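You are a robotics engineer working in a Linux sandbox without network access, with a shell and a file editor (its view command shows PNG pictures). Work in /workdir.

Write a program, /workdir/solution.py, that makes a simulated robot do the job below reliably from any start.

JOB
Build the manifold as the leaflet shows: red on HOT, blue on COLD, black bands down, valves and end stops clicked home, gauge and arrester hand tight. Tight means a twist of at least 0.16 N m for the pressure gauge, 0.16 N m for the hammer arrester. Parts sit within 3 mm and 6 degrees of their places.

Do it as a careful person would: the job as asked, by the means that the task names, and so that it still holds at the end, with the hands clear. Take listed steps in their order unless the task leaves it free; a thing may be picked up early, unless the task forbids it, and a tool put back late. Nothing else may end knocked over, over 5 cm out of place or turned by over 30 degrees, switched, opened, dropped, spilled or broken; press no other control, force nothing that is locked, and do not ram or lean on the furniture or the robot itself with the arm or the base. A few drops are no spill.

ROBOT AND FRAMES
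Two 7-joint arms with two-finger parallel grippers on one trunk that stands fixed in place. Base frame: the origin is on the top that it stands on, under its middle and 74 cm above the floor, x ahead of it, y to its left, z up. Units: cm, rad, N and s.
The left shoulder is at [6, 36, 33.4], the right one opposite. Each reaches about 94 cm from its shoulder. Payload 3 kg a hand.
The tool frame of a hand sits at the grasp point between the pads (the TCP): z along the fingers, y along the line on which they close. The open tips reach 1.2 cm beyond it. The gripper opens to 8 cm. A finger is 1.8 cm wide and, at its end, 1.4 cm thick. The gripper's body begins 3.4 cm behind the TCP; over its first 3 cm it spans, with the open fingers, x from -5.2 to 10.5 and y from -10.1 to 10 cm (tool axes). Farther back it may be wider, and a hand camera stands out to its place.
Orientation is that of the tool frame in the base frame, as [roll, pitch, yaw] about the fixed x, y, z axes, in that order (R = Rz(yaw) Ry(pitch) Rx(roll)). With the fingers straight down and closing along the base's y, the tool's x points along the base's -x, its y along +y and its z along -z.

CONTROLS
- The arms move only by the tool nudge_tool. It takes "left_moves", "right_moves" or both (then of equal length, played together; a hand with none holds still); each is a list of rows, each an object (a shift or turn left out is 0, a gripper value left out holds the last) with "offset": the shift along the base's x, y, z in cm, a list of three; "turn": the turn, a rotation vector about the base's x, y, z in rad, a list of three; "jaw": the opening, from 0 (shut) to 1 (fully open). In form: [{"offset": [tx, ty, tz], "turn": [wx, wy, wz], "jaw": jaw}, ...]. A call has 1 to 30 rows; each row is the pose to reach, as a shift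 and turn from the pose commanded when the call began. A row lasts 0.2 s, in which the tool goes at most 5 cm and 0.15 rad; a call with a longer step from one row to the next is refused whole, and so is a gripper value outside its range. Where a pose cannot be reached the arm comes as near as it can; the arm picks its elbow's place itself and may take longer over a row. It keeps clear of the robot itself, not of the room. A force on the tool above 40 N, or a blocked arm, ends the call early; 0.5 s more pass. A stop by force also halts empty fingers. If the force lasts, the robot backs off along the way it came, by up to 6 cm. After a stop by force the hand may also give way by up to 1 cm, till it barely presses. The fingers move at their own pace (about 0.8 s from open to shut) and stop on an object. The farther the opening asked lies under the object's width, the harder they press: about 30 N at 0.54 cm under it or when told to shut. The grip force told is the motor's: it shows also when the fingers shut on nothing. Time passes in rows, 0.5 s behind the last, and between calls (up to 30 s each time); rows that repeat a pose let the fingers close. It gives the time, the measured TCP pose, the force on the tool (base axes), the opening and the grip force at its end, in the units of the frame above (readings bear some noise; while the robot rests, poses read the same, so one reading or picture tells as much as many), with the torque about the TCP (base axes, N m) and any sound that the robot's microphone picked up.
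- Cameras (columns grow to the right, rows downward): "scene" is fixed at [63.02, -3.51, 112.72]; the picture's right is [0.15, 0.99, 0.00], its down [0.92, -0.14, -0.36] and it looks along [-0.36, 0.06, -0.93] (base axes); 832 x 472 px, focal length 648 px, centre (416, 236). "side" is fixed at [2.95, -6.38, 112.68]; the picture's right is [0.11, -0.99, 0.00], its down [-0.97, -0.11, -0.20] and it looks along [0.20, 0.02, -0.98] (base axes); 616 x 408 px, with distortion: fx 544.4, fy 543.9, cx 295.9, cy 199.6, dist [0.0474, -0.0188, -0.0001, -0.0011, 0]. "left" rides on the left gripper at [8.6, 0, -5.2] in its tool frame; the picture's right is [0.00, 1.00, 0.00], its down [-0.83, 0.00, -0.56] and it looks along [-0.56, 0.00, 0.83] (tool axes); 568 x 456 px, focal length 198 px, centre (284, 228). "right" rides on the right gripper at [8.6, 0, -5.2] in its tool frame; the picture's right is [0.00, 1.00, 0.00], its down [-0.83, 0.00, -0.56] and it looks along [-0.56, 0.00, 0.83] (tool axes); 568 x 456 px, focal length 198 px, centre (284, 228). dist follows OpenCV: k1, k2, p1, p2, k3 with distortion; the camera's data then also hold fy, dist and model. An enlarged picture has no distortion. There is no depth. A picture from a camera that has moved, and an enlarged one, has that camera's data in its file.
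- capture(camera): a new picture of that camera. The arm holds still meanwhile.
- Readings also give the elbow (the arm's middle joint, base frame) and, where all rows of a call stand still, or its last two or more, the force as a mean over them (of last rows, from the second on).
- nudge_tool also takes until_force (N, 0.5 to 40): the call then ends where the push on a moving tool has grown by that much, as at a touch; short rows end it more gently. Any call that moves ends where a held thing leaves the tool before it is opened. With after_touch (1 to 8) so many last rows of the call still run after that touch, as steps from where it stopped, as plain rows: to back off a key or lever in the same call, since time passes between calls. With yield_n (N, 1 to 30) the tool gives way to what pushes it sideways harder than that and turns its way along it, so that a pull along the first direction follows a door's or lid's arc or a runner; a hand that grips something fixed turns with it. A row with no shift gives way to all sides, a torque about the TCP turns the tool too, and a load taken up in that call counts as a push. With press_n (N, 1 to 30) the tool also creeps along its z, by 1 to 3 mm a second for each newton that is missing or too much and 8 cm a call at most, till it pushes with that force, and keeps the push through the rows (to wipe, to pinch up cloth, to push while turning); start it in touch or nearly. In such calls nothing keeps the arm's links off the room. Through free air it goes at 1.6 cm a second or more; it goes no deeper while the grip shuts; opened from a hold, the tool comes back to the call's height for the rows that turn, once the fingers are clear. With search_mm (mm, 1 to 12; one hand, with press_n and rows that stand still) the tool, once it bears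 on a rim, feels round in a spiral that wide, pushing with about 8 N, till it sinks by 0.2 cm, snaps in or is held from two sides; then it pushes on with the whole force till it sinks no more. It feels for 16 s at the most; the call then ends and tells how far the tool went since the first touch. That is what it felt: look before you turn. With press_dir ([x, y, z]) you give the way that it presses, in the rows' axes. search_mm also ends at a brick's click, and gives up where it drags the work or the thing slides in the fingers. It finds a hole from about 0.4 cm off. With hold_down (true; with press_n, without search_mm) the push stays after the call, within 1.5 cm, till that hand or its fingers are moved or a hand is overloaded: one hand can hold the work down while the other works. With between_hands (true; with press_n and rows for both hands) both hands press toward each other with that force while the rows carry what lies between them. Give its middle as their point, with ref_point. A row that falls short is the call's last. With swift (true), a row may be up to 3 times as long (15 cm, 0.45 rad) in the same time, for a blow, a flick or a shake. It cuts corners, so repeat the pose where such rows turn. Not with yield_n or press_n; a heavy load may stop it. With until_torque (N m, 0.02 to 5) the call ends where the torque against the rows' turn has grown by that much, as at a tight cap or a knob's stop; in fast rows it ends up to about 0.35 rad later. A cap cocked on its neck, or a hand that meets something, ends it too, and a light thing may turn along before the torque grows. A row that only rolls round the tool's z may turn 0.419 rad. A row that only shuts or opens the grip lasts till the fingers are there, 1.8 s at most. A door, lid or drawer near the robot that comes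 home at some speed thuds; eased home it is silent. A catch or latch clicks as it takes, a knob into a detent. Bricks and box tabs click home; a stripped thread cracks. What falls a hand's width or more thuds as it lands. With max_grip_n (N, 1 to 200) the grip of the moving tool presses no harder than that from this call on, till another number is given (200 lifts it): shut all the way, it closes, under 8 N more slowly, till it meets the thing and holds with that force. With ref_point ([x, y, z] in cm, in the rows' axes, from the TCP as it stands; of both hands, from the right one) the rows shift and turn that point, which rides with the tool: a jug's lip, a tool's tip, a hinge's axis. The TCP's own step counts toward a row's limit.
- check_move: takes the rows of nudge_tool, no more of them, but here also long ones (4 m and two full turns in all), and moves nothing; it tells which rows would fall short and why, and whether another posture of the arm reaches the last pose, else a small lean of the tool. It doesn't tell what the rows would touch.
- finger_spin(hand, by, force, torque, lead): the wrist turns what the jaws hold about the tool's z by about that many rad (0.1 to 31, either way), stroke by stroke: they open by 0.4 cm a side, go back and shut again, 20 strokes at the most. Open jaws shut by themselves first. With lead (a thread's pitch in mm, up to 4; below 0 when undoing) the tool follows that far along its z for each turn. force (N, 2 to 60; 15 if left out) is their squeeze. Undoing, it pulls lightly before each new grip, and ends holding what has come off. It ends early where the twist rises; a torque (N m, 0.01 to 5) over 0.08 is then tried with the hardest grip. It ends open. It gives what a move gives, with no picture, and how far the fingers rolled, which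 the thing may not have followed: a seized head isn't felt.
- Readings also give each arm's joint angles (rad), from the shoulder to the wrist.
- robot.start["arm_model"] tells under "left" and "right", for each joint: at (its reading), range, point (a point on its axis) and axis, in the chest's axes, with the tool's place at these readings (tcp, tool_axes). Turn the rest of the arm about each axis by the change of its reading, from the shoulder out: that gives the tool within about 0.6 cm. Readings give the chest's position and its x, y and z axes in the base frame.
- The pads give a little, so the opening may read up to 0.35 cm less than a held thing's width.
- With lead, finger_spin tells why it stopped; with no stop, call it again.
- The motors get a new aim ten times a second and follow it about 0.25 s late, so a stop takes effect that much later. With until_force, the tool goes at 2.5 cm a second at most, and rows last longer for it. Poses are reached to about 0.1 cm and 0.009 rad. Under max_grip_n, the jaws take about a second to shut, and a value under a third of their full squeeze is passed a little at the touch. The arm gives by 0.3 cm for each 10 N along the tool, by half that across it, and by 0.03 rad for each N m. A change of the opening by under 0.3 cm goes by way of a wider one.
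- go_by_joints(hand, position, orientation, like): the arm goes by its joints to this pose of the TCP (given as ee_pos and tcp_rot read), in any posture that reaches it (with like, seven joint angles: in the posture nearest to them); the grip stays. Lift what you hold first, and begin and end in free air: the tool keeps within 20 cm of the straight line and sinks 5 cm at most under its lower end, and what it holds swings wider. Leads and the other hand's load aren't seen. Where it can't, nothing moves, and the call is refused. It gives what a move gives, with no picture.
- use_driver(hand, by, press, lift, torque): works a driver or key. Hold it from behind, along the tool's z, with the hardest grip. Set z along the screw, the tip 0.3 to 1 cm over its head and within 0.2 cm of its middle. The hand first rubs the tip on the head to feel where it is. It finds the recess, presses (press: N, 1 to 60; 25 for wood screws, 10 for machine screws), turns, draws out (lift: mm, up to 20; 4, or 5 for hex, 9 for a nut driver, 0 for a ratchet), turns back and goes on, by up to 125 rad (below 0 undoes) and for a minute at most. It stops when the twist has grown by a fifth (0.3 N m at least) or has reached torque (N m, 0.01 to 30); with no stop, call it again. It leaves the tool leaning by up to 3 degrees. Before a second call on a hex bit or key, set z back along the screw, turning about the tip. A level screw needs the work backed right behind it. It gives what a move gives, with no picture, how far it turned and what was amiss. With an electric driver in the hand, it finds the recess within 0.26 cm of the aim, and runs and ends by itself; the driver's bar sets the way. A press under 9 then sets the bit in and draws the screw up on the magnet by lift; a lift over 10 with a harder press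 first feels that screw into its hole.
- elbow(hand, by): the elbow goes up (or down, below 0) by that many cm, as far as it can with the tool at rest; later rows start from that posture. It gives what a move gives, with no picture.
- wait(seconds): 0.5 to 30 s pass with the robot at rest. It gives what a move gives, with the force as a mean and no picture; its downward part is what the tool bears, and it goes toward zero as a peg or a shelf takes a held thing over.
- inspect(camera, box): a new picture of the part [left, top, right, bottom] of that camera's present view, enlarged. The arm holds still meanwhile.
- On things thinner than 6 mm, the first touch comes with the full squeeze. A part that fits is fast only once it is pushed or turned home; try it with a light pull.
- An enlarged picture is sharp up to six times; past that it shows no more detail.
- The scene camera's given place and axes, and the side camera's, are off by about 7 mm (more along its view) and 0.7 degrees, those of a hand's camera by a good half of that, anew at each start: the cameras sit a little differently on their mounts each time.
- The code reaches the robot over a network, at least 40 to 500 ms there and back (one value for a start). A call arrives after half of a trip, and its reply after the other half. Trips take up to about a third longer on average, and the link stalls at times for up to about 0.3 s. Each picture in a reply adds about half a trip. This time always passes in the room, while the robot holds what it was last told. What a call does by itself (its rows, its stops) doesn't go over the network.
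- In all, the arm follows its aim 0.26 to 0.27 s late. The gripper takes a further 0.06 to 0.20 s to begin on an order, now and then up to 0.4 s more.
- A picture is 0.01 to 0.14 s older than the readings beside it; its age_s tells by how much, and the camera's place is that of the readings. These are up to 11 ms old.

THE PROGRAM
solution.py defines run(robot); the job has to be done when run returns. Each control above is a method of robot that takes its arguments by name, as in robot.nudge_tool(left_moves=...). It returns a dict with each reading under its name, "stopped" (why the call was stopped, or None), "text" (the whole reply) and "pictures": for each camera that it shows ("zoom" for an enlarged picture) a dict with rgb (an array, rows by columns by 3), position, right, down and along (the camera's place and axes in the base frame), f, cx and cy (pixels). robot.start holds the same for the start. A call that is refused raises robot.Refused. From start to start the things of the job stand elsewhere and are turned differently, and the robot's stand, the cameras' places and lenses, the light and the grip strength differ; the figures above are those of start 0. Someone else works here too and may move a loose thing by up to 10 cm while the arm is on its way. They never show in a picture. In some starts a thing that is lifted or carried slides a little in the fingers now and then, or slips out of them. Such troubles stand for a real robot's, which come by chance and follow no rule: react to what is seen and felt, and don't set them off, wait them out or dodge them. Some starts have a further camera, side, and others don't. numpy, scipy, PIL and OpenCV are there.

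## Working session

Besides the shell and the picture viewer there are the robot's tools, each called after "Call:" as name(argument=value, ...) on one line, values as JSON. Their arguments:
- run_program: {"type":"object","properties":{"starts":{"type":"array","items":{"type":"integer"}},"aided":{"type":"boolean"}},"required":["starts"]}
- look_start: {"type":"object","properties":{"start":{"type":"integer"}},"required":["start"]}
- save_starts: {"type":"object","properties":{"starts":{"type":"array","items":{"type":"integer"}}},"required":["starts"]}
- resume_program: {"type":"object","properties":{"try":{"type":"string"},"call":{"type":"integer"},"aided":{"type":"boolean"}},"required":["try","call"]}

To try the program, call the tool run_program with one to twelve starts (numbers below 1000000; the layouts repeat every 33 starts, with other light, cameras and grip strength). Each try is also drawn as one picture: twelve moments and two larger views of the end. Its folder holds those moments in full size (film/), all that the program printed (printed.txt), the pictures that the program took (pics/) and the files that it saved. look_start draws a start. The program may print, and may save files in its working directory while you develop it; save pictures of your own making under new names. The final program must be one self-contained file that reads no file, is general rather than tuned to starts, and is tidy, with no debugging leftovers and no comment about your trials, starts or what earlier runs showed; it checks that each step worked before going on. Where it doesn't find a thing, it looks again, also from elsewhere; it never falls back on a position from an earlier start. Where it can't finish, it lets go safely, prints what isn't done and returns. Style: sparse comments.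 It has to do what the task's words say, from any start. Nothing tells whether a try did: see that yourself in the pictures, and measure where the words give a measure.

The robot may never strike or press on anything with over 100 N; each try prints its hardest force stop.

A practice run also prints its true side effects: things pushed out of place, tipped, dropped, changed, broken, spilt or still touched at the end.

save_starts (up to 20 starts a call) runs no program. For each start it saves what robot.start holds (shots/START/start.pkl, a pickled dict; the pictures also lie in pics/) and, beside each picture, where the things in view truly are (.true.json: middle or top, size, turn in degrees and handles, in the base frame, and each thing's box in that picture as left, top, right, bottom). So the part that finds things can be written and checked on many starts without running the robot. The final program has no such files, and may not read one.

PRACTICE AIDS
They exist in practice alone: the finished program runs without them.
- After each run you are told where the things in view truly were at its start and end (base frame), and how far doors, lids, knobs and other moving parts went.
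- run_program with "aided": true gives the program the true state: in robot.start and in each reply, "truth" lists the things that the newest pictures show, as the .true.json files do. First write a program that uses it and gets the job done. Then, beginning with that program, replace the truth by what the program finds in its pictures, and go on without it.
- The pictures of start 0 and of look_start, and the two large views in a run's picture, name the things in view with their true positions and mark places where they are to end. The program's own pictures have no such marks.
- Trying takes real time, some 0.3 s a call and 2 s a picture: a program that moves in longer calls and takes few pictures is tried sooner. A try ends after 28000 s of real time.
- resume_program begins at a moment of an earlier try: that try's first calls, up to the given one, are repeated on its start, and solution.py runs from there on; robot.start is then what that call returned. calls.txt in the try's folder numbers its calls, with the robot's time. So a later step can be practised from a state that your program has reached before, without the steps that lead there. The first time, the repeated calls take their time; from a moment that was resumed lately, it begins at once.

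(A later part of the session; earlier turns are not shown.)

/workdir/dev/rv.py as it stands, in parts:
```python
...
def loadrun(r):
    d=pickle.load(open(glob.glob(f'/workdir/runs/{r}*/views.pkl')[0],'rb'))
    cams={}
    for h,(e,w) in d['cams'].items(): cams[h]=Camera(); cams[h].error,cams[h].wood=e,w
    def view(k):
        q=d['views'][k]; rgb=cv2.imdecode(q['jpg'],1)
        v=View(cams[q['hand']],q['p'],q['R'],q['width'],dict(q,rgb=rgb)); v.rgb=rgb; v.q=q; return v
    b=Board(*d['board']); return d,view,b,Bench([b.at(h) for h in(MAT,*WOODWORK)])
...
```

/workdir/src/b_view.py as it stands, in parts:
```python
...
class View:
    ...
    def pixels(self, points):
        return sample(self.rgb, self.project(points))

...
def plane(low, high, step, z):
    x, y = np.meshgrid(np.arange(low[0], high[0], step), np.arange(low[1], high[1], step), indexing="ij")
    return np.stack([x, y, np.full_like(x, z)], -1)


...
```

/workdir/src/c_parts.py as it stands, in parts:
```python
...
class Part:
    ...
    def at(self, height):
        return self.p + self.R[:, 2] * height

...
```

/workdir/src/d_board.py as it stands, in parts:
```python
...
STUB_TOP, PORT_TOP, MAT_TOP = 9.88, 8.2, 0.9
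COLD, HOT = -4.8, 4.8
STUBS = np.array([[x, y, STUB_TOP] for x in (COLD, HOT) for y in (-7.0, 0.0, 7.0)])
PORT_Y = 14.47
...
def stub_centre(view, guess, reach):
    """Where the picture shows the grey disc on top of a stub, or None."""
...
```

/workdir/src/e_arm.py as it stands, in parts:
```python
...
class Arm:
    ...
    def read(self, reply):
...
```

```bash
cd /workdir; cat src/d_*.py; cat dev/rv.py dev/lib.py; ls runs dev
```

```text
# ---------------------------------------------------------------- the board

STUB_TOP, PORT_TOP, MAT_TOP = 9.88, 8.2, 0.9
COLD, HOT = -4.8, 4.8
STUBS = np.array([[x, y, STUB_TOP] for x in (COLD, HOT) for y in (-7.0, 0.0, 7.0)])
PORT_Y = 14.47
LABELS = {BLUE: -9.2, RED: 11.9}
MAT = box([-16.0, -40.5, 0], [18.0, 47.5, MAT_TOP])
WOODWORK = [box([-11.0, -12.5, 0], [13.5, 19.5, 2.8]), *(box([x - 2, -35, 0], [x + 2, -17, 2.8]) for x in (5.0, 12.5)),
            *(box([7.8, y - 1.7, 0], [11.2, y + 1.7, 2.8]) for y in (28.0, 38.0))]
TRAY = [box([-26, 49.9, 0], [35, 90, 5.3]), box([-26, 51.5, 0], [35, 90, 9.5])]
TABLE = box([-26, -40.5, 0], [32, 49, 0])
HEADER = Shape("header", (0, 30.5, 1.6, COPPER, COPPER), (6.7, 8.1, 1.95, PAINT, PAINT), (21.7, 23.1, 1.95, PAINT, PAINT))
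STUB = Shape("stub", (0, 4.0, 0.635, COPPER, COPPER), (0, 1.6, 0.9, COPPER, COPPER))
PORT = Shape("port", (0, 2.5, 1.15, BRASS, BRASS))
MARKS = ([(x, y, 5.8, COPPER) for x in (COLD, HOT) for y in (-10, -8.5, -5.5, -2, 2, 3.5, 5, 9)]
         + [(x, y, 5.8, BRASS) for x in (COLD, HOT) for y in (14.5, 17.5, 18.5)]
         + [(x + dx, y, 5.5, colour) for x, colour in ((COLD, BLUE), (HOT, RED)) for dx in (-1.4, 1.4) for y in (-3.8, 11.2)]
         + [(x, y, 2.8, colour) for colour, x in LABELS.items() for y in (0.6, 2.5, 4.5, 6.4)])


@dataclass
class Board:
    """The jig with its mat and racks. Its frame lies under the stubs, x from COLD to HOT and y towards the ports."""
    p: np.ndarray
    yaw: float

    def at(self, local):
        return self.p + np.asarray(local, float) @ turn(UP * self.yaw).T

    def fittings(self):
        along = frame(heading(self.yaw + np.pi / 2), UP)
        return ([Part(HEADER, self.at([x, -11.2, 4.8]), along) for x in (COLD, HOT)]
                + [Part(STUB, self.at(stub - UP * STUB.length), np.eye(3)) for stub in STUBS]
                + [Part(PORT, self.at([x, PORT_Y, PORT_TOP - PORT.length]), np.eye(3)) for x in (COLD, HOT)])

    def hulls(self):
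        """Everything on it that has a part's colour."""
        labels = [self.at(box([x - 1.3, -0.2, 2.7], [x + 1.3, 7.2, 2.8])) for x in LABELS.values()]
        return labels + all_hulls(self.fittings(), 0.2)


def find_board(view):
    """A first guess from the pipes, clips and labels in one wide view, or None."""
    marks = np.array(MARKS)
    colours = marks[:, 3].astype(int)
    image = np.concatenate([view.materials(rows)[..., :WHITE] for rows in np.array_split(view.rgb, 12)])
    centre, yaw = view.eye * [1, 1, 0], 0.0
    for reach, step, swing in ((36, 1.5, np.pi), (2, 0.25, 0.15)):
        blurred = cv2.GaussianBlur(image, (0, 0), 2.5 * step)
        places = plane(centre - reach, centre + reach, step, 0).reshape(-1, 1, 3)
        best = -1
        for angle in yaw + np.arange(-swing, swing, step / 15):
            uv = view.project(np.float32(places + marks[:, :3] @ turn(UP * angle).T))
            u, v = view.cells(uv)
            scores = (blurred[v, u, colours] * view.shows(uv)).mean(1)
            if scores.max() > best:
                best, centre, yaw = scores.max(), places[scores.argmax(), 0], angle
    return Board(centre, yaw) if best > 0.45 else None


def stub_centre(view, guess, reach):
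    """Where the picture shows the grey disc on top of a stub, or None."""
    step = 0.06
    grid = plane(guess - reach - 1, guess + reach + 1, step, guess[2])
    if not view.sees(grid).all():
        return None
    warm = chroma(view.pixels(grid)).sum(-1)
    warm = np.abs(warm - np.median(warm) + 0.45)
    score = cv2.filter2D(np.minimum(warm, 0.9), -1, ring(0.62, 0.95, step)) - 1.5 * cv2.filter2D(warm, -1, ring(0, 0.42, step))
    centre = grid.reshape(-1, 3)[np.where(np.linalg.norm(grid - guess, axis=-1) < reach, score, -9).argmax()]
    spokes = heading(np.linspace(0, 2 * np.pi, 40, endpoint=False))
    radii = np.linspace(0.25, 0.8, 23)
    for _ in range(3):
        rise = np.diff(view.pixels(centre + spokes[:, None] * radii[:, None]) @ [1, 0, -1], axis=1)
        weight = np.maximum(rise - 0.5 * rise.max(1, keepdims=True), 0) + 1e-9
        edge = weight @ (radii[1:] + radii[:-1]) / 2 / weight.sum(1)
        fit = least_squares(lambda c: spokes[:, :2] @ c[:2] + c[2] - edge, [0, 0, 0.55], loss="cauchy", f_scale=0.03)
        centre = centre + [fit.x[0], fit.x[1], 0]
    if np.median(np.abs(fit.fun)) < 0.03 and abs(fit.x[2] - 0.55) < 0.07:
        return view.project(centre)
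    return None


def calibrate(views, board):
    """Fits the board and the cameras' mounts to the stubs in the views; tells whether that worked."""
    cameras = list(dict.fromkeys(view.camera for view in views))
    for reach in (1.5, 0.6, 0.3):
        found = [(view, stub, stub_centre(view, board.at(stub), reach)) for view in views for stub in STUBS]
        found = [entry for entry in found if entry[2] is not None]
        if min(sum(view.camera is camera for view, _, _ in found) for camera in cameras) < 14:
            return False

        def misfit(x):
            moved, errors = Board(np.r_[x[:2], 0], x[2]), x[3:].reshape(-1, 6)
            lens = {view: view.camera.place(view.p, view.R, errors[cameras.index(view.camera)]) for view in views}
            out = []
            for view, stub, uv in found:
                local = (moved.at(stub) - lens[view][0]) @ lens[view][1]
                out.append(view.centre + view.f * local[:2] / local[2] - uv)
            return np.r_[np.ravel(out), np.ravel(errors * [0.2, 0.2, 0.2, 10, 10, 10])]

        fit = least_squares(misfit, np.r_[board.p[:2], board.yaw, np.ravel([c.error for c in cameras])], loss="cauchy", f_scale=0.4)
        board.p, board.yaw = np.r_[fit.x[:2], 0], fit.x[2]
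        for camera, error in zip(cameras, fit.x[3:].reshape(-1, 6)):
            camera.error = error
        for view in views:
            view.settle()
    strip = board.at(plane((-2, -6), (2, 12), 0.3, 2.8))
    for camera in cameras:
        camera.wood = np.median(np.concatenate([chroma(v.pixels(strip))[v.sees(strip)] for v in views if v.camera is camera]), 0)
    return np.median(np.abs(fit.fun)) < 0.35


def find_leaflet(views, board):
    """Slices of the sloping card behind the board, from where its print agrees between the views."""
    prints = [(view, cv2.GaussianBlur(view.rgb[..., 1], (0, 0), view.f / 130)) for view in views]
    y, z = np.meshgrid(np.arange(-30, 40, 0.5), np.arange(3, 16, 0.5), indexing="ij")

    def agreement(foot, slope, part=np.s_[:]):
        points = np.float32(board.at(np.stack([foot + slope * z[part], y[part], z[part]], -1)))
        details, seen = [], np.array([view.sees(points) for view, _ in prints])
        for view, grey in prints:
            detail = np.log(sample(grey, view.project(points)) + 12)
            detail -= cv2.blur(detail, (5, 5))
            details.append(detail / np.sqrt(cv2.blur(detail ** 2, (5, 5)) + 1e-4))
        details, count = np.array(details) * seen, seen.sum(0)
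        return ((details.sum(0) ** 2 - (details ** 2).sum(0)) / (count * (count - 1) + 1)).mean(1)

    middles, slopes = np.meshgrid(np.arange(20, 34, 0.5), np.arange(0.2, 0.9, 0.1))
    foot, slope = max(zip((middles - 9 * slopes).ravel(), slopes.ravel()), key=lambda c: agreement(*c, np.s_[45:90]).mean())
    profile = ndi.gaussian_filter1d(agreement(foot, slope), 2)
    if profile.max() < 0.25:
        return []
    card = y[profile > 0.25 * profile.max(), 0]
    return [board.at(box([foot + slope * (top - 1) - 0.3, card.min() - 2, 0], [foot + 30, card.max() + 2, top])) for top in range(1, 26)]


exec(open('/workdir/dev/lib.py').read())
def mkpart(t): return Part([x for x in SHAPES if x.name==t[0]][0],t[1].copy(),t[2].copy(),t[3],t[4])
def loadrun(r):
    d=pickle.load(open(glob.glob(f'/workdir/runs/{r}*/views.pkl')[0],'rb'))
    cams={}
    for h,(e,w) in d['cams'].items(): cams[h]=Camera(); cams[h].error,cams[h].wood=e,w
    def view(k):
        q=d['views'][k]; rgb=cv2.imdecode(q['jpg'],1)
        v=View(cams[q['hand']],q['p'],q['R'],q['width'],dict(q,rgb=rgb)); v.rgb=rgb; v.q=q; return v
    b=Board(*d['board']); return d,view,b,Bench([b.at(h) for h in(MAT,*WOODWORK)])
def outline(v,part,im,c=(0,255,0)):
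    pts=part.shape.outline((v.eye-part.p)@part.R)[0]
    for u in v.project(part.p+pts@part.R.T): cv2.circle(im,(int(u[0]*4-2),int(u[1]*4-2)),3,c,-1,cv2.LINE_AA,2)
    return im
if __name__=='__main__' and sys.argv[0].endswith('rv.py'):
    d,view,b,ground=loadrun(sys.argv[1]); ims=[]
    for k in sys.argv[4:]:
        v=view(int(k)); im=v.rgb.copy()
        for n in v.q['notes']: outline(v,mkpart(n[1]),im)
        cv2.putText(im,k,(5,25),0,.8,(255,255,0),2); ims.append(im)
    sheet(ims,int(sys.argv[2]),float(sys.argv[3]))
import glob,pickle,time,sys,os
for _f in sorted(glob.glob('/workdir/src/[a-y]_*.py')): exec(compile(open(_f).read(),_f,'exec'))
np.set_printoptions(precision=3,suppress=True,linewidth=170)
def load(s,cal=True):
    d=pickle.load(open(glob.glob(f'/workdir/runs/02[01]_start{s}/survey.pkl')[0],'rb'))
    cams={h:Camera() for h in('left','right')}; c=None
    if cal:
        c=pickle.load(open(f'/workdir/dev/cal{s}.pkl','rb'))
        for h in cams: cams[h].error,cams[h].wood=c[h]
    vs=[]
    for q in d['views']:
        v=View(cams[q['hand']],q['p'],q['R'],8,q); v.tag=q['tag']; v.hand=q['hand']; vs.append(v)
    return d,cams,vs,(Board(c['board'][0]*[1,1,0],c['board'][1]) if cal else None)
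ST=[0,1,3,4,6,8,11,12,14,18,19,21,22,23]
def draw(v,hulls,im=None,c=(0,255,0)):
    im=v.rgb.copy() if im is None else im
    cs,_=cv2.findContours(v.cover(hulls).astype(np.uint8),cv2.RETR_LIST,cv2.CHAIN_APPROX_NONE); cv2.drawContours(im,cs,-1,c,1)
    return im
def sheet(ims,cols=3,scale=1):
    ims=[cv2.resize(i,(int(568*scale),int(456*scale)),interpolation=cv2.INTER_AREA) for i in ims]; ims+=[ims[0]*0]*(-len(ims)%cols)
    cv2.imwrite('/workdir/v/a.png',np.vstack([np.hstack(ims[i:i+cols]) for i in range(0,len(ims),cols)])[:,:,::-1])
class FakeRobot:
    start=pickle.load(open('/workdir/shots/0/start.pkl','rb'))
def parts_of(s): return [Part([x for x in SHAPES if x.name==n][0],p,R,c,m) for n,p,R,c,m in pickle.load(open(f'/workdir/dev/parts{s}.pkl','rb'))]
def yl(R): return round(float(wrap(bearing(R[:,1])-np.pi/2)),2),round(float(np.arcsin(R[2,0])),2)
dev:
base.py
cal0.pkl
cal1.pkl
cal11.pkl
cal12.pkl
cal14.pkl
cal18.pkl
cal19.pkl
cal21.pkl
cal22.pkl
cal23.pkl
cal3.pkl
cal4.pkl
cal6.pkl
cal8.pkl
collect1.py
ed.py
geo1.py
geo2.py
geo3.py
geo4.py
geo5.py
geo6.py
hook.py
kin.py
lib.py
parts0.pkl
parts1.pkl
parts11.pkl
parts12.pkl
parts14.pkl
parts18.pkl
parts19.pkl
parts21.pkl
parts22.pkl
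parts23.pkl
parts3.pkl
parts4.pkl
parts6.pkl
parts8.pkl
rv.py
t_board.py
t_cal.py
t_cls.py
t_det.py
t_ortho.py
t_plan.py
t_ref.py
t_sc.py

runs:
002_start1
004_start2
005_start2
006_start1
007_start2
008_start2
009_start2
010_start2
011_start2
012_start2
013_start2
014_start2
015_start2
016_start2
017_start2
018_start2
019_start2
020_start18
020_start21
021_start0
021_start1
021_start11
021_start12
021_start14
021_start19
021_start22
021_start23
021_start3
021_start4
021_start6
021_start8
022_start23
023_start2
024_start9
025_start15
```

```bash
cd /workdir; ls runs/025_start15 runs/024_start9; cut -c1-220 runs/025_start15/printed.txt | head -150
```

```text
runs/024_start9:
calls.txt
film
film.png
pics
printed.txt
solution.py
views.pkl

runs/025_start15:
calls.txt
film
film.png
pics
printed.txt
solution.py
views.pkl
[12 25 15]   joints left -0.71,-0.85,1.49,2.40,0.99,1.11,2.06 37.41,1.50,21.08 y1.92 l-0.00 roll 1.97
[16 32 19]   joints left -0.82,-0.37,1.81,2.45,0.59,0.69,0.05 33.57,-2.75,16.06 y-0.48 l-0.00 roll -0.31
[19 36 22]   joints left -1.29,-0.60,2.14,1.87,0.41,1.47,-0.34 35.32,-6.54,19.97 y-0.98 l0.50 roll -0.80
[22 41 25]   joints left -1.18,-0.15,2.14,2.28,0.18,0.79,-1.44 35.93,-7.11,22.03 y-2.28 l0.00 roll -2.10
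[26 48 29]   joints left -2.40,0.75,2.33,2.22,-0.52,1.50,0.13 45.00,49.99,44.38 y-0.00 l-0.00 roll -1.13
[43 74 49] board 32.50,-1.49,0.00 -0.0001 0.24,-0.17,-0.26,0.18,0.04,-0.36 0.58,0.19,-0.27,0.45,0.46,0.30
[54 91 60]   cannot follow right 42.49,-27.49,24.00 y2.79 l0.00 roll 1.78 ['row 3, 4, 5 (row 3: joint 2, 7 at its end (1 is at the shoulder); short by 1.8 cm and 0.611 rad; another postu'] 0.14,-0.64,-0.66,2.68,-0.10,1.3
[73 112 74]   cannot follow right 49.50,-4.49,24.00 y-2.79 l0.00 roll 2.08 ['row 3, 4, 5 (row 3: joint 2, 7 at its end (1 is at the shoulder); short by 1.7 cm and 0.489 rad; another postu'] 0.72,-0.74,-0.13,2.84,0.17,1.4
[86 130 83]   joints left -2.16,0.46,2.28,2.65,-0.46,0.87,0.48 45.58,30.58,24.00 y-0.01 l0.00 roll -0.65
[88 130 84]   cannot follow left 45.50,30.51,24.00 y2.44 l0.00 roll 1.80 ['row 3, 4, 5 (row 3: joint 3, 7 at its end (1 is at the shoulder); short by 0.1 cm and 0.593 rad; another postu'] -2.16,0.46,2.28,2.65,-0.46,0.87,
[92 136 87]   joints left -2.44,0.45,2.07,2.44,0.01,1.14,1.11 45.43,46.57,28.02 y1.39 l0.45 roll 0.21
[96 140 90]   joints left -2.85,1.57,2.10,2.86,-0.61,1.76,1.51 22.51,47.54,27.99 y1.39 l0.45 roll -0.19
[101 149 94]   joints left -0.91,1.17,2.16,2.69,-0.83,1.89,0.11 22.52,15.54,27.98 y-1.75 l0.45 roll -1.49
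[102 149 107] search 32.50,-1.49,0.00 60 views 0 23 [1, 1, 6, 6, 6] missing []
[104 175 128] GRASP left gau(41.10,23.25,0.90 m0.68) y0.44 l0.00 cost 1.1 open 6.2
[107 181 131]   joints left -1.43,1.06,1.58,2.70,-1.33,1.12,1.65 41.05,23.26,13.37 y0.43 l-0.00 roll -0.01
[113 191 137]   held gau(-0.05,0.00,4.48 ax 0.00,0.00,-1.00 m0.67) w 4.98
[118 198 146]   joints left -1.32,0.69,1.88,2.91,-1.02,0.79,1.48 27.67,12.99,14.74 y-0.03 l-0.00 roll 0.00
[119 198 147]   hold v25 True d -0.01,0.01,-0.02 -0.09,0.40,0.00 m0.78 y-0.03 l-0.00
[126 209 156]   SEARCH 27.67,12.92,12.47 -0.20,-0.60,-1.60
[127 213 164]   stopped: stopped in row 11 (left hand): it sank and bears again, or is held from two sides; the commanded pose is now the measured one
[127 213 164]   start_in gauge on COLD True 0.02,-0.08,0.60 F 0.05,0.55,7.16
[128 215 168]   stopped: the arm has no room for the strokes
[150 246 218]   tight False 27.64,12.93,12.15 0.04,0.02,0.03,0.04,0.04,0.04,0.02,0.00,0.02,0.03,0.10,0.00
[152 312 278]   stopped: the wrist has no room to roll
[174 343 334]   tight False 27.67,12.92,12.03 0.02,0.03,-0.03,0.03,0.01,0.03,0.01,0.02,0.01,0.05,-0.01,0.00
[175 346 338]   stopped: the arm has no room for the strokes
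[197 377 394]   tight False 27.67,12.91,12.01 0.02,-0.01,0.00,-0.01,-0.05,0.01,0.02,0.04,-0.01,0.01,0.02,0.00
[199 443 460]   stopped: the wrist has no room to roll
[221 476 519]   tight False 27.67,12.96,11.87 0.01,0.03,0.04,0.06,0.02,0.03,0.01,0.02,-0.02,0.00,0.01,-0.03
[222 479 525]   stopped: the arm has no room for the strokes
[244 511 584]   tight False 27.64,13.01,11.87 0.05,0.04,0.04,0.04,0.03,0.05,0.03,0.02,0.07,0.02,0.02,-0.03
[246 577 652]   stopped: the wrist has no room to roll
[268 608 697]   tight False 27.60,13.00,11.79 0.01,0.01,0.00,0.02,0.02,0.01,0.01,0.01,0.05,0.01,0.02,0.01
[273 614 700]   joints left -1.48,0.91,2.23,2.85,-0.78,1.10,1.40 27.77,13.03,24.00 y-0.00 l-0.00 roll 0.03
[277 618 702]   joints left -1.42,0.85,2.41,2.80,-0.59,1.12,1.81 23.79,8.99,27.89 y0.35 l0.00 roll 0.55
[281 622 705]   joints left -1.37,0.88,1.88,2.42,-0.44,1.34,1.26 39.64,16.90,27.99 y0.35 l0.44 roll -0.02
[282 622 706] inspect v28 gauge on COLD False d 0.05,0.05,0.35 r 0.82,-2.61,-0.00 m0.89
[283 622 707] GRASP left gau(27.87,13.07,7.45 ax -0.05,-0.01,1.00 m0.89) y0.00 l0.00 cost 1.9 open 6.2
[285 626 708]   joints left -1.46,0.81,2.12,2.90,-0.86,0.95,1.43 27.65,12.98,19.94 y0.00 l-0.00 roll 0.03
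[291 635 714]   held gau(-0.09,0.00,4.56 ax 0.02,-0.00,-1.00 m0.76) w 4.97
[295 819 917]   stopped: the twist at the wrist rose to the torque asked for
[300 826 928]   tight True 27.61,13.05,11.75 0.02,0.03,0.02,-0.02,0.00,-0.01,0.01,0.00,0.26,0.22,0.32,0.00
[304 833 934] GRASP left arr(46.22,35.34,0.90 m0.65) y0.44 l0.00 cost 0.1 open 4.0
[306 837 936]   joints left -1.76,0.79,1.69,2.63,-1.03,0.97,1.19 46.22,35.22,17.26 y0.44 l-0.00 roll -0.32
[312 846 943]   held arr(-0.14,-0.00,8.30 ax 0.02,-0.00,-1.00 m0.64) w 2.77
[317 853 948]   joints left -1.27,0.69,1.81,2.68,-0.89,0.90,1.40 37.33,12.99,18.43 y0.14 l0.01 roll -0.02
[318 853 949]   hold v33 True d -0.15,0.00,-0.03 -0.01,-0.72,-0.00 m0.87 y0.14 l0.01
[325 865 958]   start_in arrester on HOT True 0.02,0.01,0.59 F 0.67,3.94,-1.07
[329 990 1089]   stopped: the twist at the wrist rose to the torque asked for
[333 996 1096]   tight True 37.27,13.02,15.47 0.00,0.03,-0.01,0.00,-0.01,0.01,0.00,0.00,0.04,0.25,0.26,0.00
[338 1002 1100]   joints left -1.16,0.31,1.55,2.16,0.01,1.30,0.78 48.46,17.02,27.98 y0.35 l0.45 roll -0.08
[342 1006 1103]   joints left -1.67,0.54,2.29,2.69,-0.52,0.90,1.04 36.45,12.99,24.07 y0.00 l0.00 roll -0.13
[346 1010 1106]   joints left -1.71,0.99,2.41,2.86,-0.63,1.21,0.53 28.55,16.91,27.92 y-0.70 l0.00 roll -0.79
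[347 1010 1107] inspect v36 gauge on COLD True d -0.05,0.03,0.04 r -1.13,0.76,0.00 m0.89
[347 1010 1107] inspect v36 arrester on HOT False d 0.02,0.09,-0.30 r 0.48,-1.02,0.00 m0.79
[348 1010 1107] GRASP left arr(37.41,13.11,6.80 m0.79) y0.17 l0.00 cost 0.0 open 4.0
[350 1015 1109]   joints left -1.70,0.48,2.29,2.69,-0.48,0.84,1.16 37.29,13.08,23.15 y0.17 l-0.00 roll 0.02
[351 1015 1110]   confirm v37 0.24,-0.00,0.00 m0.72
[356 1024 1115]   held arr(0.01,0.00,8.30 ax 0.03,-0.00,-1.00 m0.91) w 2.78
[357 1026 1117]   unload from -6.92,4.72,0.61 foot 37.23,13.01,6.80
[366 1038 1130]   joints left -0.85,0.37,1.23,2.00,-0.04,1.34,0.78 53.23,17.08,28.04 y0.35 l0.44 roll -0.11
[370 1043 1132]   joints left -0.55,-0.88,1.15,2.51,0.84,1.23,1.46 37.33,8.97,27.98 y1.40 l0.00 roll 1.32
[374 1048 1135]   joints left -0.94,0.34,1.25,2.02,-0.04,1.37,0.71 53.25,21.04,28.01 y0.35 l0.45 roll -0.17
[375 1048 1137] inspect v41 arrester on HOT False d 0.02,0.02,-0.06 r -0.25,-0.09,0.00 m0.88
[376 1048 1137] GRASP left arr(37.33,12.98,7.04 m0.88) y0.17 l0.00 cost 0.0 open 4.0
[378 1052 1139]   joints left -0.43,-0.68,1.09,2.66,0.74,0.98,0.26 37.23,13.00,23.35 y0.17 l-0.00 roll 0.02
[379 1052 1140]   confirm v42 -0.22,-0.01,-0.00 m0.88
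[384 1061 1146]   held arr(-0.09,0.00,8.26 ax 0.00,0.00,-1.00 m0.87) w 2.77
[386 1089 1179]   stopped: the twist at the wrist rose to the torque asked for
[390 1096 1186]   tight True 37.29,13.15,15.44 0.01,-0.03,-0.02,0.00,-0.03,-0.02,-0.01,0.00,0.01,0.27,0.27,-0.04
[396 1105 1191]   joints left -0.26,-1.09,1.03,2.68,0.90,1.36,0.85 28.49,8.97,28.13 y0.70 l-0.00 roll 0.79
[406 1119 1199]   joints left -0.42,-0.98,1.19,2.65,0.97,1.22,1.11 32.54,8.96,23.93 y1.05 l0.00 roll 1.06
[407 1119 1200] inspect v46 gauge on COLD True d -0.00,0.10,0.11 r 0.83,-0.69,0.00 m0.83
[407 1119 1200] inspect v46 arrester on HOT True d -0.02,-0.01,-0.06 r -0.14,-0.70,-0.00 m0.80
[409 1122 1202] GRASP left rval(31.50,24.99,0.90 m0.80) y-1.13 l0.30 cost 1.6 open 3.7
[412 1128 1205]   joints left -0.45,-0.45,1.12,2.87,0.35,0.78,-0.83 32.53,22.90,13.94 y-1.13 l0.30 roll -1.37
[418 1138 1212]   held rval(-1.67,0.00,5.37 ax 0.30,-0.00,-0.95 m0.87) w 2.35
[423 1146 1220]   joints left -1.01,-0.32,1.81,2.38,0.24,1.00,-0.52 37.42,5.47,17.53 y-1.13 l0.31 roll -1.11
[424 1146 1221]   hold v49 True d -0.04,0.00,-0.03 -0.04,-1.28,-0.01 m0.87 y-1.13 l0.31
[426 1150 1226]   start_in valve 1 on HOT True 0.10,-0.06,1.63 F -1.21,0.12,0.35
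[437 1166 1253]   unload from -3.85,1.16,35.24 foot 37.42,5.34,8.20
[447 1180 1274]   NOT FAST
[451 1188 1278]   joints left -0.82,-0.99,1.39,2.37,1.04,1.27,2.07 41.32,5.52,24.14 y2.09 l0.00 roll 2.02
[455 1192 1280]   joints left -0.79,-0.85,1.38,2.25,0.88,1.26,1.54 41.32,1.53,27.93 y1.40 l-0.01 roll 1.39
[459 1197 1283]   joints left -1.76,-0.66,2.06,1.59,0.69,1.70,0.20 53.25,1.51,28.08 y0.01 l0.45 roll -0.18
[460 1197 1284] inspect v52 valve 1 on HOT False d 0.01,0.12,0.56 r 2.45,1.74,2.29 m0.92
[461 1197 1285] GRASP left rval(37.22,5.75,8.25 ax 0.03,-0.04,1.00 m0.92) y-0.57 l0.05 cost 0.1 open 3.7
[463 1202 1287]   joints left -0.48,-0.36,1.26,2.50,0.44,0.87,-0.12 37.61,5.17,21.85 y-0.56 l0.05 roll -0.57
[469 1211 1293]   held rval(0.02,0.00,5.64 ax 0.01,-0.00,-1.00 m0.78) w 2.36
[476 1220 1310]   heard snap
[476 1220 1310]   unload from -1.75,1.66,14.60 foot 37.44,5.56,7.45
[481 1226 1318] GRASP left rval(33.21,38.41,0.90 m0.81) y0.00 l0.30 cost 1.6 open 3.7
[489 1241 1327]   held rval(-1.69,0.00,5.21 ax 0.31,0.00,-0.95 m0.86) w 2.33
[495 1250 1336]   joints left -0.81,-0.72,1.62,2.44,1.34,0.98,1.32 37.53,-1.46,17.37 y1.42 l0.31 roll 1.37
[496 1250 1337]   hold v57 True d 0.05,-0.01,0.10 -0.00,-1.26,-0.00 m0.99 y1.42 l0.31
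[503 1261 1354]   SEARCH 37.28,-1.19,15.27 0.00,0.60,-0.60
[504 1265 1362]   stopped: stopped in row 11 (left hand): it sank and bears again, or is held from two sides; the commanded pose is now the measured one
[504 1265 1362]   start_in valve 2 on HOT True -0.11,0.10,0.76 F -0.76,0.67,4.65
[510 1273 1377]   heard snap
[510 1273 1377]   unload from -0.59,-1.51,13.77 foot 37.18,-1.36,7.76
[518 1283 1392] GRASP left rval(24.00,39.01,0.90 m0.74) y-0.61 l0.75 cost 4.2 open 3.7
[521 1291 1395]   joints left -0.93,-0.18,1.18,2.82,-0.13,1.09,-0.31 28.37,35.88,12.21 y-0.61 l0.75 roll -1.27
[527 1300 1402]   held rval(-3.83,0.00,4.16 ax 0.68,-0.00,-0.73 m0.85) w 2.33
[532 1309 1411]   joints left -1.58,-0.87,2.22,1.52,0.65,1.87,-0.13 37.38,-8.37,17.59 y-0.62 l0.75 roll -0.43
[533 1309 1412]   hold v60 True d -0.01,-0.00,-0.02 -0.02,-0.20,-0.02 m0.80 y-0.62 l0.75
[536 1314 1419]   SEARCH 37.30,-8.44,15.48 -0.90,-0.10,-1.50
[537 1318 1425]   stopped: stopped in row 11 (left hand): it sank and bears again, or is held from two sides; the commanded pose is now the measured one
[537 1318 1425]   start_in valve 3 on HOT True -0.08,0.18,0.76 F 0.04,0.93,5.02
[543 1326 1438]   heard snap
[543 1326 1438]   unload from 0.03,0.20,14.05 foot 37.22,-8.32,7.80
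[557 1347 1461]   joints left -0.57,-0.95,1.39,2.38,1.01,1.25,1.62 33.24,-1.52,24.03 y1.39 l-0.00 roll 1.55
[561 1351 1464]   joints left -0.87,-0.96,1.50,2.22,1.03,1.27,1.87 41.30,-1.44,24.01 y1.75 l0.00 roll 1.78
[565 1355 1466]   joints left -0.52,-0.89,1.30,2.35,0.90,1.27,1.32 33.32,-1.49,27.94 y1.05 l0.00 roll 1.20
[566 1355 1468] inspect v63 valve 1 on HOT False d -0.03,0.21,-0.15 r 0.90,-0.20,-0.18 m0.80
[566 1355 1468] inspect v63 valve 2 on HOT False d -0.07,0.25,-0.05 r 0.14,0.79,2.29 m0.80
[566 1355 1468] inspect v63 valve 3 on HOT True d -0.08,0.12,-0.01 r 1.47,1.22,-0.76 m0.78
[567 1355 1468] GRASP left rval(37.28,5.77,7.53 m0.80) y0.78 l-0.01 cost 0.2 open 3.7
[569 1360 1470]   joints left -0.64,-0.79,1.41,2.50,0.92,1.05,0.90 37.23,5.48,21.11 y0.79 l-0.02 roll 0.78
[575 1369 1477]   held rval(-0.10,-0.00,5.58 ax 0.01,0.00,-1.00 m0.86) w 2.32
[583 1380 1496]   unload from -1.36,0.74,36.87 foot 37.29,5.73,7.45
[592 1392 1515] GRASP left rval(37.18,-1.23,7.63 m0.80) y-0.48 l0.01 cost 0.3 open 3.7
[594 1397 1516]   joints left -0.73,-0.47,1.58,2.37,0.64,0.90,-0.07 37.42,-1.34,21.27 y-0.48 l0.02 roll -0.40
[600 1406 1522]   held rval(-0.02,-0.00,5.57 ax 0.01,0.00,-1.00 m0.78) w 2.41
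[608 1418 1542]   unload from -3.44,4.02,34.53 foot 37.41,-1.42,7.51
[618 1431 1557]   joints left -0.23,-0.81,1.11,2.53,0.76,1.18,0.37 29.38,2.48,28.02 y-0.00 l-0.00 roll 0.18
[622 1435 1559]   joints left -1.62,-0.54,1.93,1.85,0.89,1.47,0.73 53.23,2.49,28.06 y0.71 l0.45 roll 0.43
[626 1439 1562]   joints left -0.21,-0.79,1.09,2.54,0.75,1.17,0.38 29.33,2.51,28.01 y-0.00 l0.00 roll 0.18
[627 1439 1563] inspect v70 valve 1 on HOT True d -0.01,0.17,-0.07 r -0.01,-0.34,0.00 m0.77
[627 1439 1563] inspect v70 valve 2 on HOT False d -0.04,0.18,-0.13 r -0.10,-0.36,3.44 m0.78
[627 1439 1563] inspect v70 valve 3 on HOT True d -0.06,0.10,-0.03 r 0.15,-0.24,0.57 m0.82
[628 1439 1564] GRASP left rval(37.28,-1.32,7.55 m0.78) y-0.03 l-0.01 cost 0.3 open 3.7
[630 1444 1566]   joints left -0.70,-0.55,1.56,2.38,0.72,0.90,0.33 37.28,-1.22,21.15 y-0.03 l-0.01 roll 0.06
[636 1453 1572]   held rval(-0.01,-0.00,5.58 ax 0.01,0.00,-1.00 m0.74) w 2.4
[644 1464 1591]   unload from -4.36,3.88,37.58 foot 37.28,-1.34,7.47
[656 1482 1611]   joints left -0.51,-0.18,1.26,2.39,0.23,0.83,-1.15 41.29,2.56,24.03 y-1.74 l0.01 roll -1.77
[660 1486 1614]   joints left -0.38,-0.62,1.08,2.49,0.62,1.07,-0.42 37.29,6.47,28.01 y-0.69 l0.00 roll -0.72
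[664 1491 1616]   joints left -1.60,-0.47,1.82,1.97,0.80,1.46,0.61 53.28,10.53,27.99 y0.70 l0.45 roll 0.30
[665 1491 1618] inspect v75 valve 1 on HOT False d -0.05,0.19,-0.16 r -0.36,0.37,-0.18 m0.81
[665 1491 1618] inspect v75 valve 2 on HOT False d -0.09,0.18,-0.16 r -0.88,0.67,-0.00 m0.89
[665 1491 1618] inspect v75 valve 3 on HOT True d -0.11,0.13,-0.05 r -0.42,1.27,-2.47 m0.87
[667 1495 1620] GRASP left bval(31.49,32.00,0.90 m0.77) y0.09 l0.45 cost 1.6 open 3.7
[669 1499 1621]   joints left -1.14,-0.39,1.31,2.73,0.51,1.06,-0.22 35.07,32.25,13.77 y0.09 l0.45 roll -0.60
[675 1508 1629]   held bval(-2.44,-0.00,5.04 ax 0.43,0.00,-0.90 m0.80) w 2.38
[680 1515 1635]   joints left -0.63,-0.62,1.43,2.55,0.95,1.31,0.22 27.80,5.67,17.44 y0.11 l0.44 roll 0.14
[681 1515 1636]   hold v78 True d 0.06,-0.00,0.08 0.01,-0.44,0.01 m0.73 y0.11 l0.44
[688 1526 1655]   SEARCH 27.78,5.54,15.47 0.00,0.70,0.00
[689 1530 1664]   stopped: stopped in row 11 (left hand): it sank and bears again, or is held from two sides; the commanded pose is now the measured one
[689 1530 1664]   start_in valve 1 on COLD True 0.01,0.20,0.74 F -0.41,0.88,4.55
[695 1538 1680]   heard snap
```

```bash
cd /workdir; cat > dev/t_mv.py <<'EOF'
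exec(open('/workdir/dev/rv.py').read())
d,view,b,ground=loadrun(sys.argv[1])
for k in range(len(d['views'])):
    if k>int(sys.argv[2]): break
    v=view(k); out=[]
    for s in STUBS:
        g=b.at(s); uv=stub_centre(v,g,0.5)
        if uv is None: continue
        ray=v.axes@np.r_[(uv-v.centre)/v.f,1]; q=v.eye+ray*(g[2]-v.eye[2])/ray[2]
        out.append('%d,%d:%.2f,%.2f'%(s[0],s[1],*(q-g)[:2]))
    if out: print(k,v.q['n'],v.q['hand'][0],*out)
EOF
timeout 200 python3 dev/t_mv.py 025 90
```

```text
0 7 l -4,-7:-0.06,-0.03 -4,0:0.01,-0.02 -4,7:-0.00,0.02 4,7:0.01,0.01
1 10 l -4,-7:-0.02,0.01 -4,0:-0.01,-0.01 -4,7:-0.01,-0.02 4,-7:0.01,0.02 4,0:0.02,0.01 4,7:0.04,0.02
2 13 l -4,-7:-0.01,0.01 4,-7:0.00,0.00 4,0:0.02,0.02 4,7:0.02,0.03
3 17 l -4,-7:-0.01,-0.01 -4,0:-0.00,-0.01 -4,7:-0.01,-0.01 4,-7:-0.03,0.00 4,0:-0.00,0.01 4,7:-0.00,-0.00
4 20 l -4,-7:-0.00,-0.02 -4,0:-0.01,0.02 -4,7:-0.01,0.02 4,0:0.00,0.01 4,7:0.00,0.04
5 23 l -4,-7:-0.03,0.01 -4,0:0.02,-0.01 -4,7:-0.02,0.01 4,-7:0.02,-0.01 4,0:0.02,-0.01 4,7:0.02,0.00
6 30 r -4,-7:0.02,0.02 -4,7:0.23,0.11 4,-7:-0.01,-0.00 4,0:-0.01,-0.01 4,7:0.02,-0.00
7 33 r 4,0:-0.01,-0.03 4,7:-0.01,0.00
8 37 r -4,-7:-0.00,-0.01 -4,0:0.00,0.02 4,-7:0.02,-0.01 4,0:0.00,-0.01 4,7:-0.01,0.01
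9 40 r -4,-7:-0.00,-0.04 -4,0:0.01,-0.01 -4,7:0.01,0.01 4,0:-0.01,-0.01 4,7:-0.00,0.02
10 43 r -4,-7:0.04,-0.02 -4,0:0.02,-0.02 -4,7:0.01,0.00 4,7:0.03,-0.01
13 59 r -4,-7:-0.01,0.04 4,-7:0.02,0.04
14 63 r 4,-7:0.12,-0.08 4,0:-0.15,0.00
15 67 r -4,-7:0.01,-0.02
16 72 r -4,0:-0.00,0.01
17 77 r 4,-7:-0.02,0.01
18 81 r 4,-7:-0.00,-0.01 4,0:0.00,-0.01
33 318 l 4,7:-0.14,0.21
34 339 l -4,7:-0.06,0.28 4,7:-0.06,0.22
35 343 l -4,7:-0.08,0.24 4,7:-0.09,0.21
36 347 l -4,7:-0.12,0.26 4,0:-0.17,0.22 4,7:-0.13,0.23
37 351 l 4,7:-0.06,0.17
38 355 l 4,7:-0.08,0.20
39 367 l 4,7:-0.04,0.19
41 375 l 4,7:-0.07,0.19
42 379 l 4,7:-0.06,0.20
43 383 l 4,7:-0.04,0.19
44 397 l 4,7:-0.03,0.21
45 402 l -4,7:-0.05,0.21 4,0:-0.08,0.18 4,7:-0.04,0.19
46 407 l 4,7:-0.08,0.20
52 460 l 4,0:-0.08,0.21
61 558 l -4,0:-0.09,0.26 -4,7:-0.07,0.21
62 562 l -4,0:-0.09,0.27 -4,7:-0.05,0.29
63 566 l -4,0:-0.09,0.24 -4,7:-0.04,0.18
68 619 l -4,-7:-0.13,0.22 -4,0:-0.09,0.23 -4,7:-0.04,0.23
69 623 l -4,0:-0.08,0.25 -4,7:-0.04,0.26
70 627 l -4,-7:-0.14,0.23 -4,0:-0.10,0.24 -4,7:-0.06,0.23
73 657 l -4,0:-0.11,0.27 -4,7:-0.08,0.28
74 661 l -4,-7:-0.13,0.22 -4,0:-0.09,0.24
75 665 l -4,7:-0.04,0.27
78 681 l -4,0:-0.08,0.21
90 819 l -4,-7:-0.42,0.32
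```

```bash
cd /workdir
cat > dev/t_port.py <<'EOF'
exec(open('/workdir/dev/rv.py').read())
d,view,b,ground=loadrun('025')
ims=[]
for k in (3,8,9,33,35,46):
    v=view(k)
    for x in (COLD,HOT):
        c=b.at([x,PORT_Y,PORT_TOP]); g=plane(c-2,c+2,0.0125,PORT_TOP)[:320,:320]
        im=np.uint8(v.pixels(g)).copy()
        cv2.circle(im,(160,160),int(1.15/.0125),(0,255,0),1); cv2.circle(im,(160,160),int(.66/.0125),(0,255,0),1)
        cv2.putText(im,str(k),(5,25),0,.8,(255,255,0),2); ims.append(im)
cv2.imwrite('v/a.png',np.vstack([np.hstack(ims[i:i+4]) for i in range(0,12,4)])[:,:,::-1])
EOF
timeout 200 python3 dev/t_port.py
```

```text
(no output)
```

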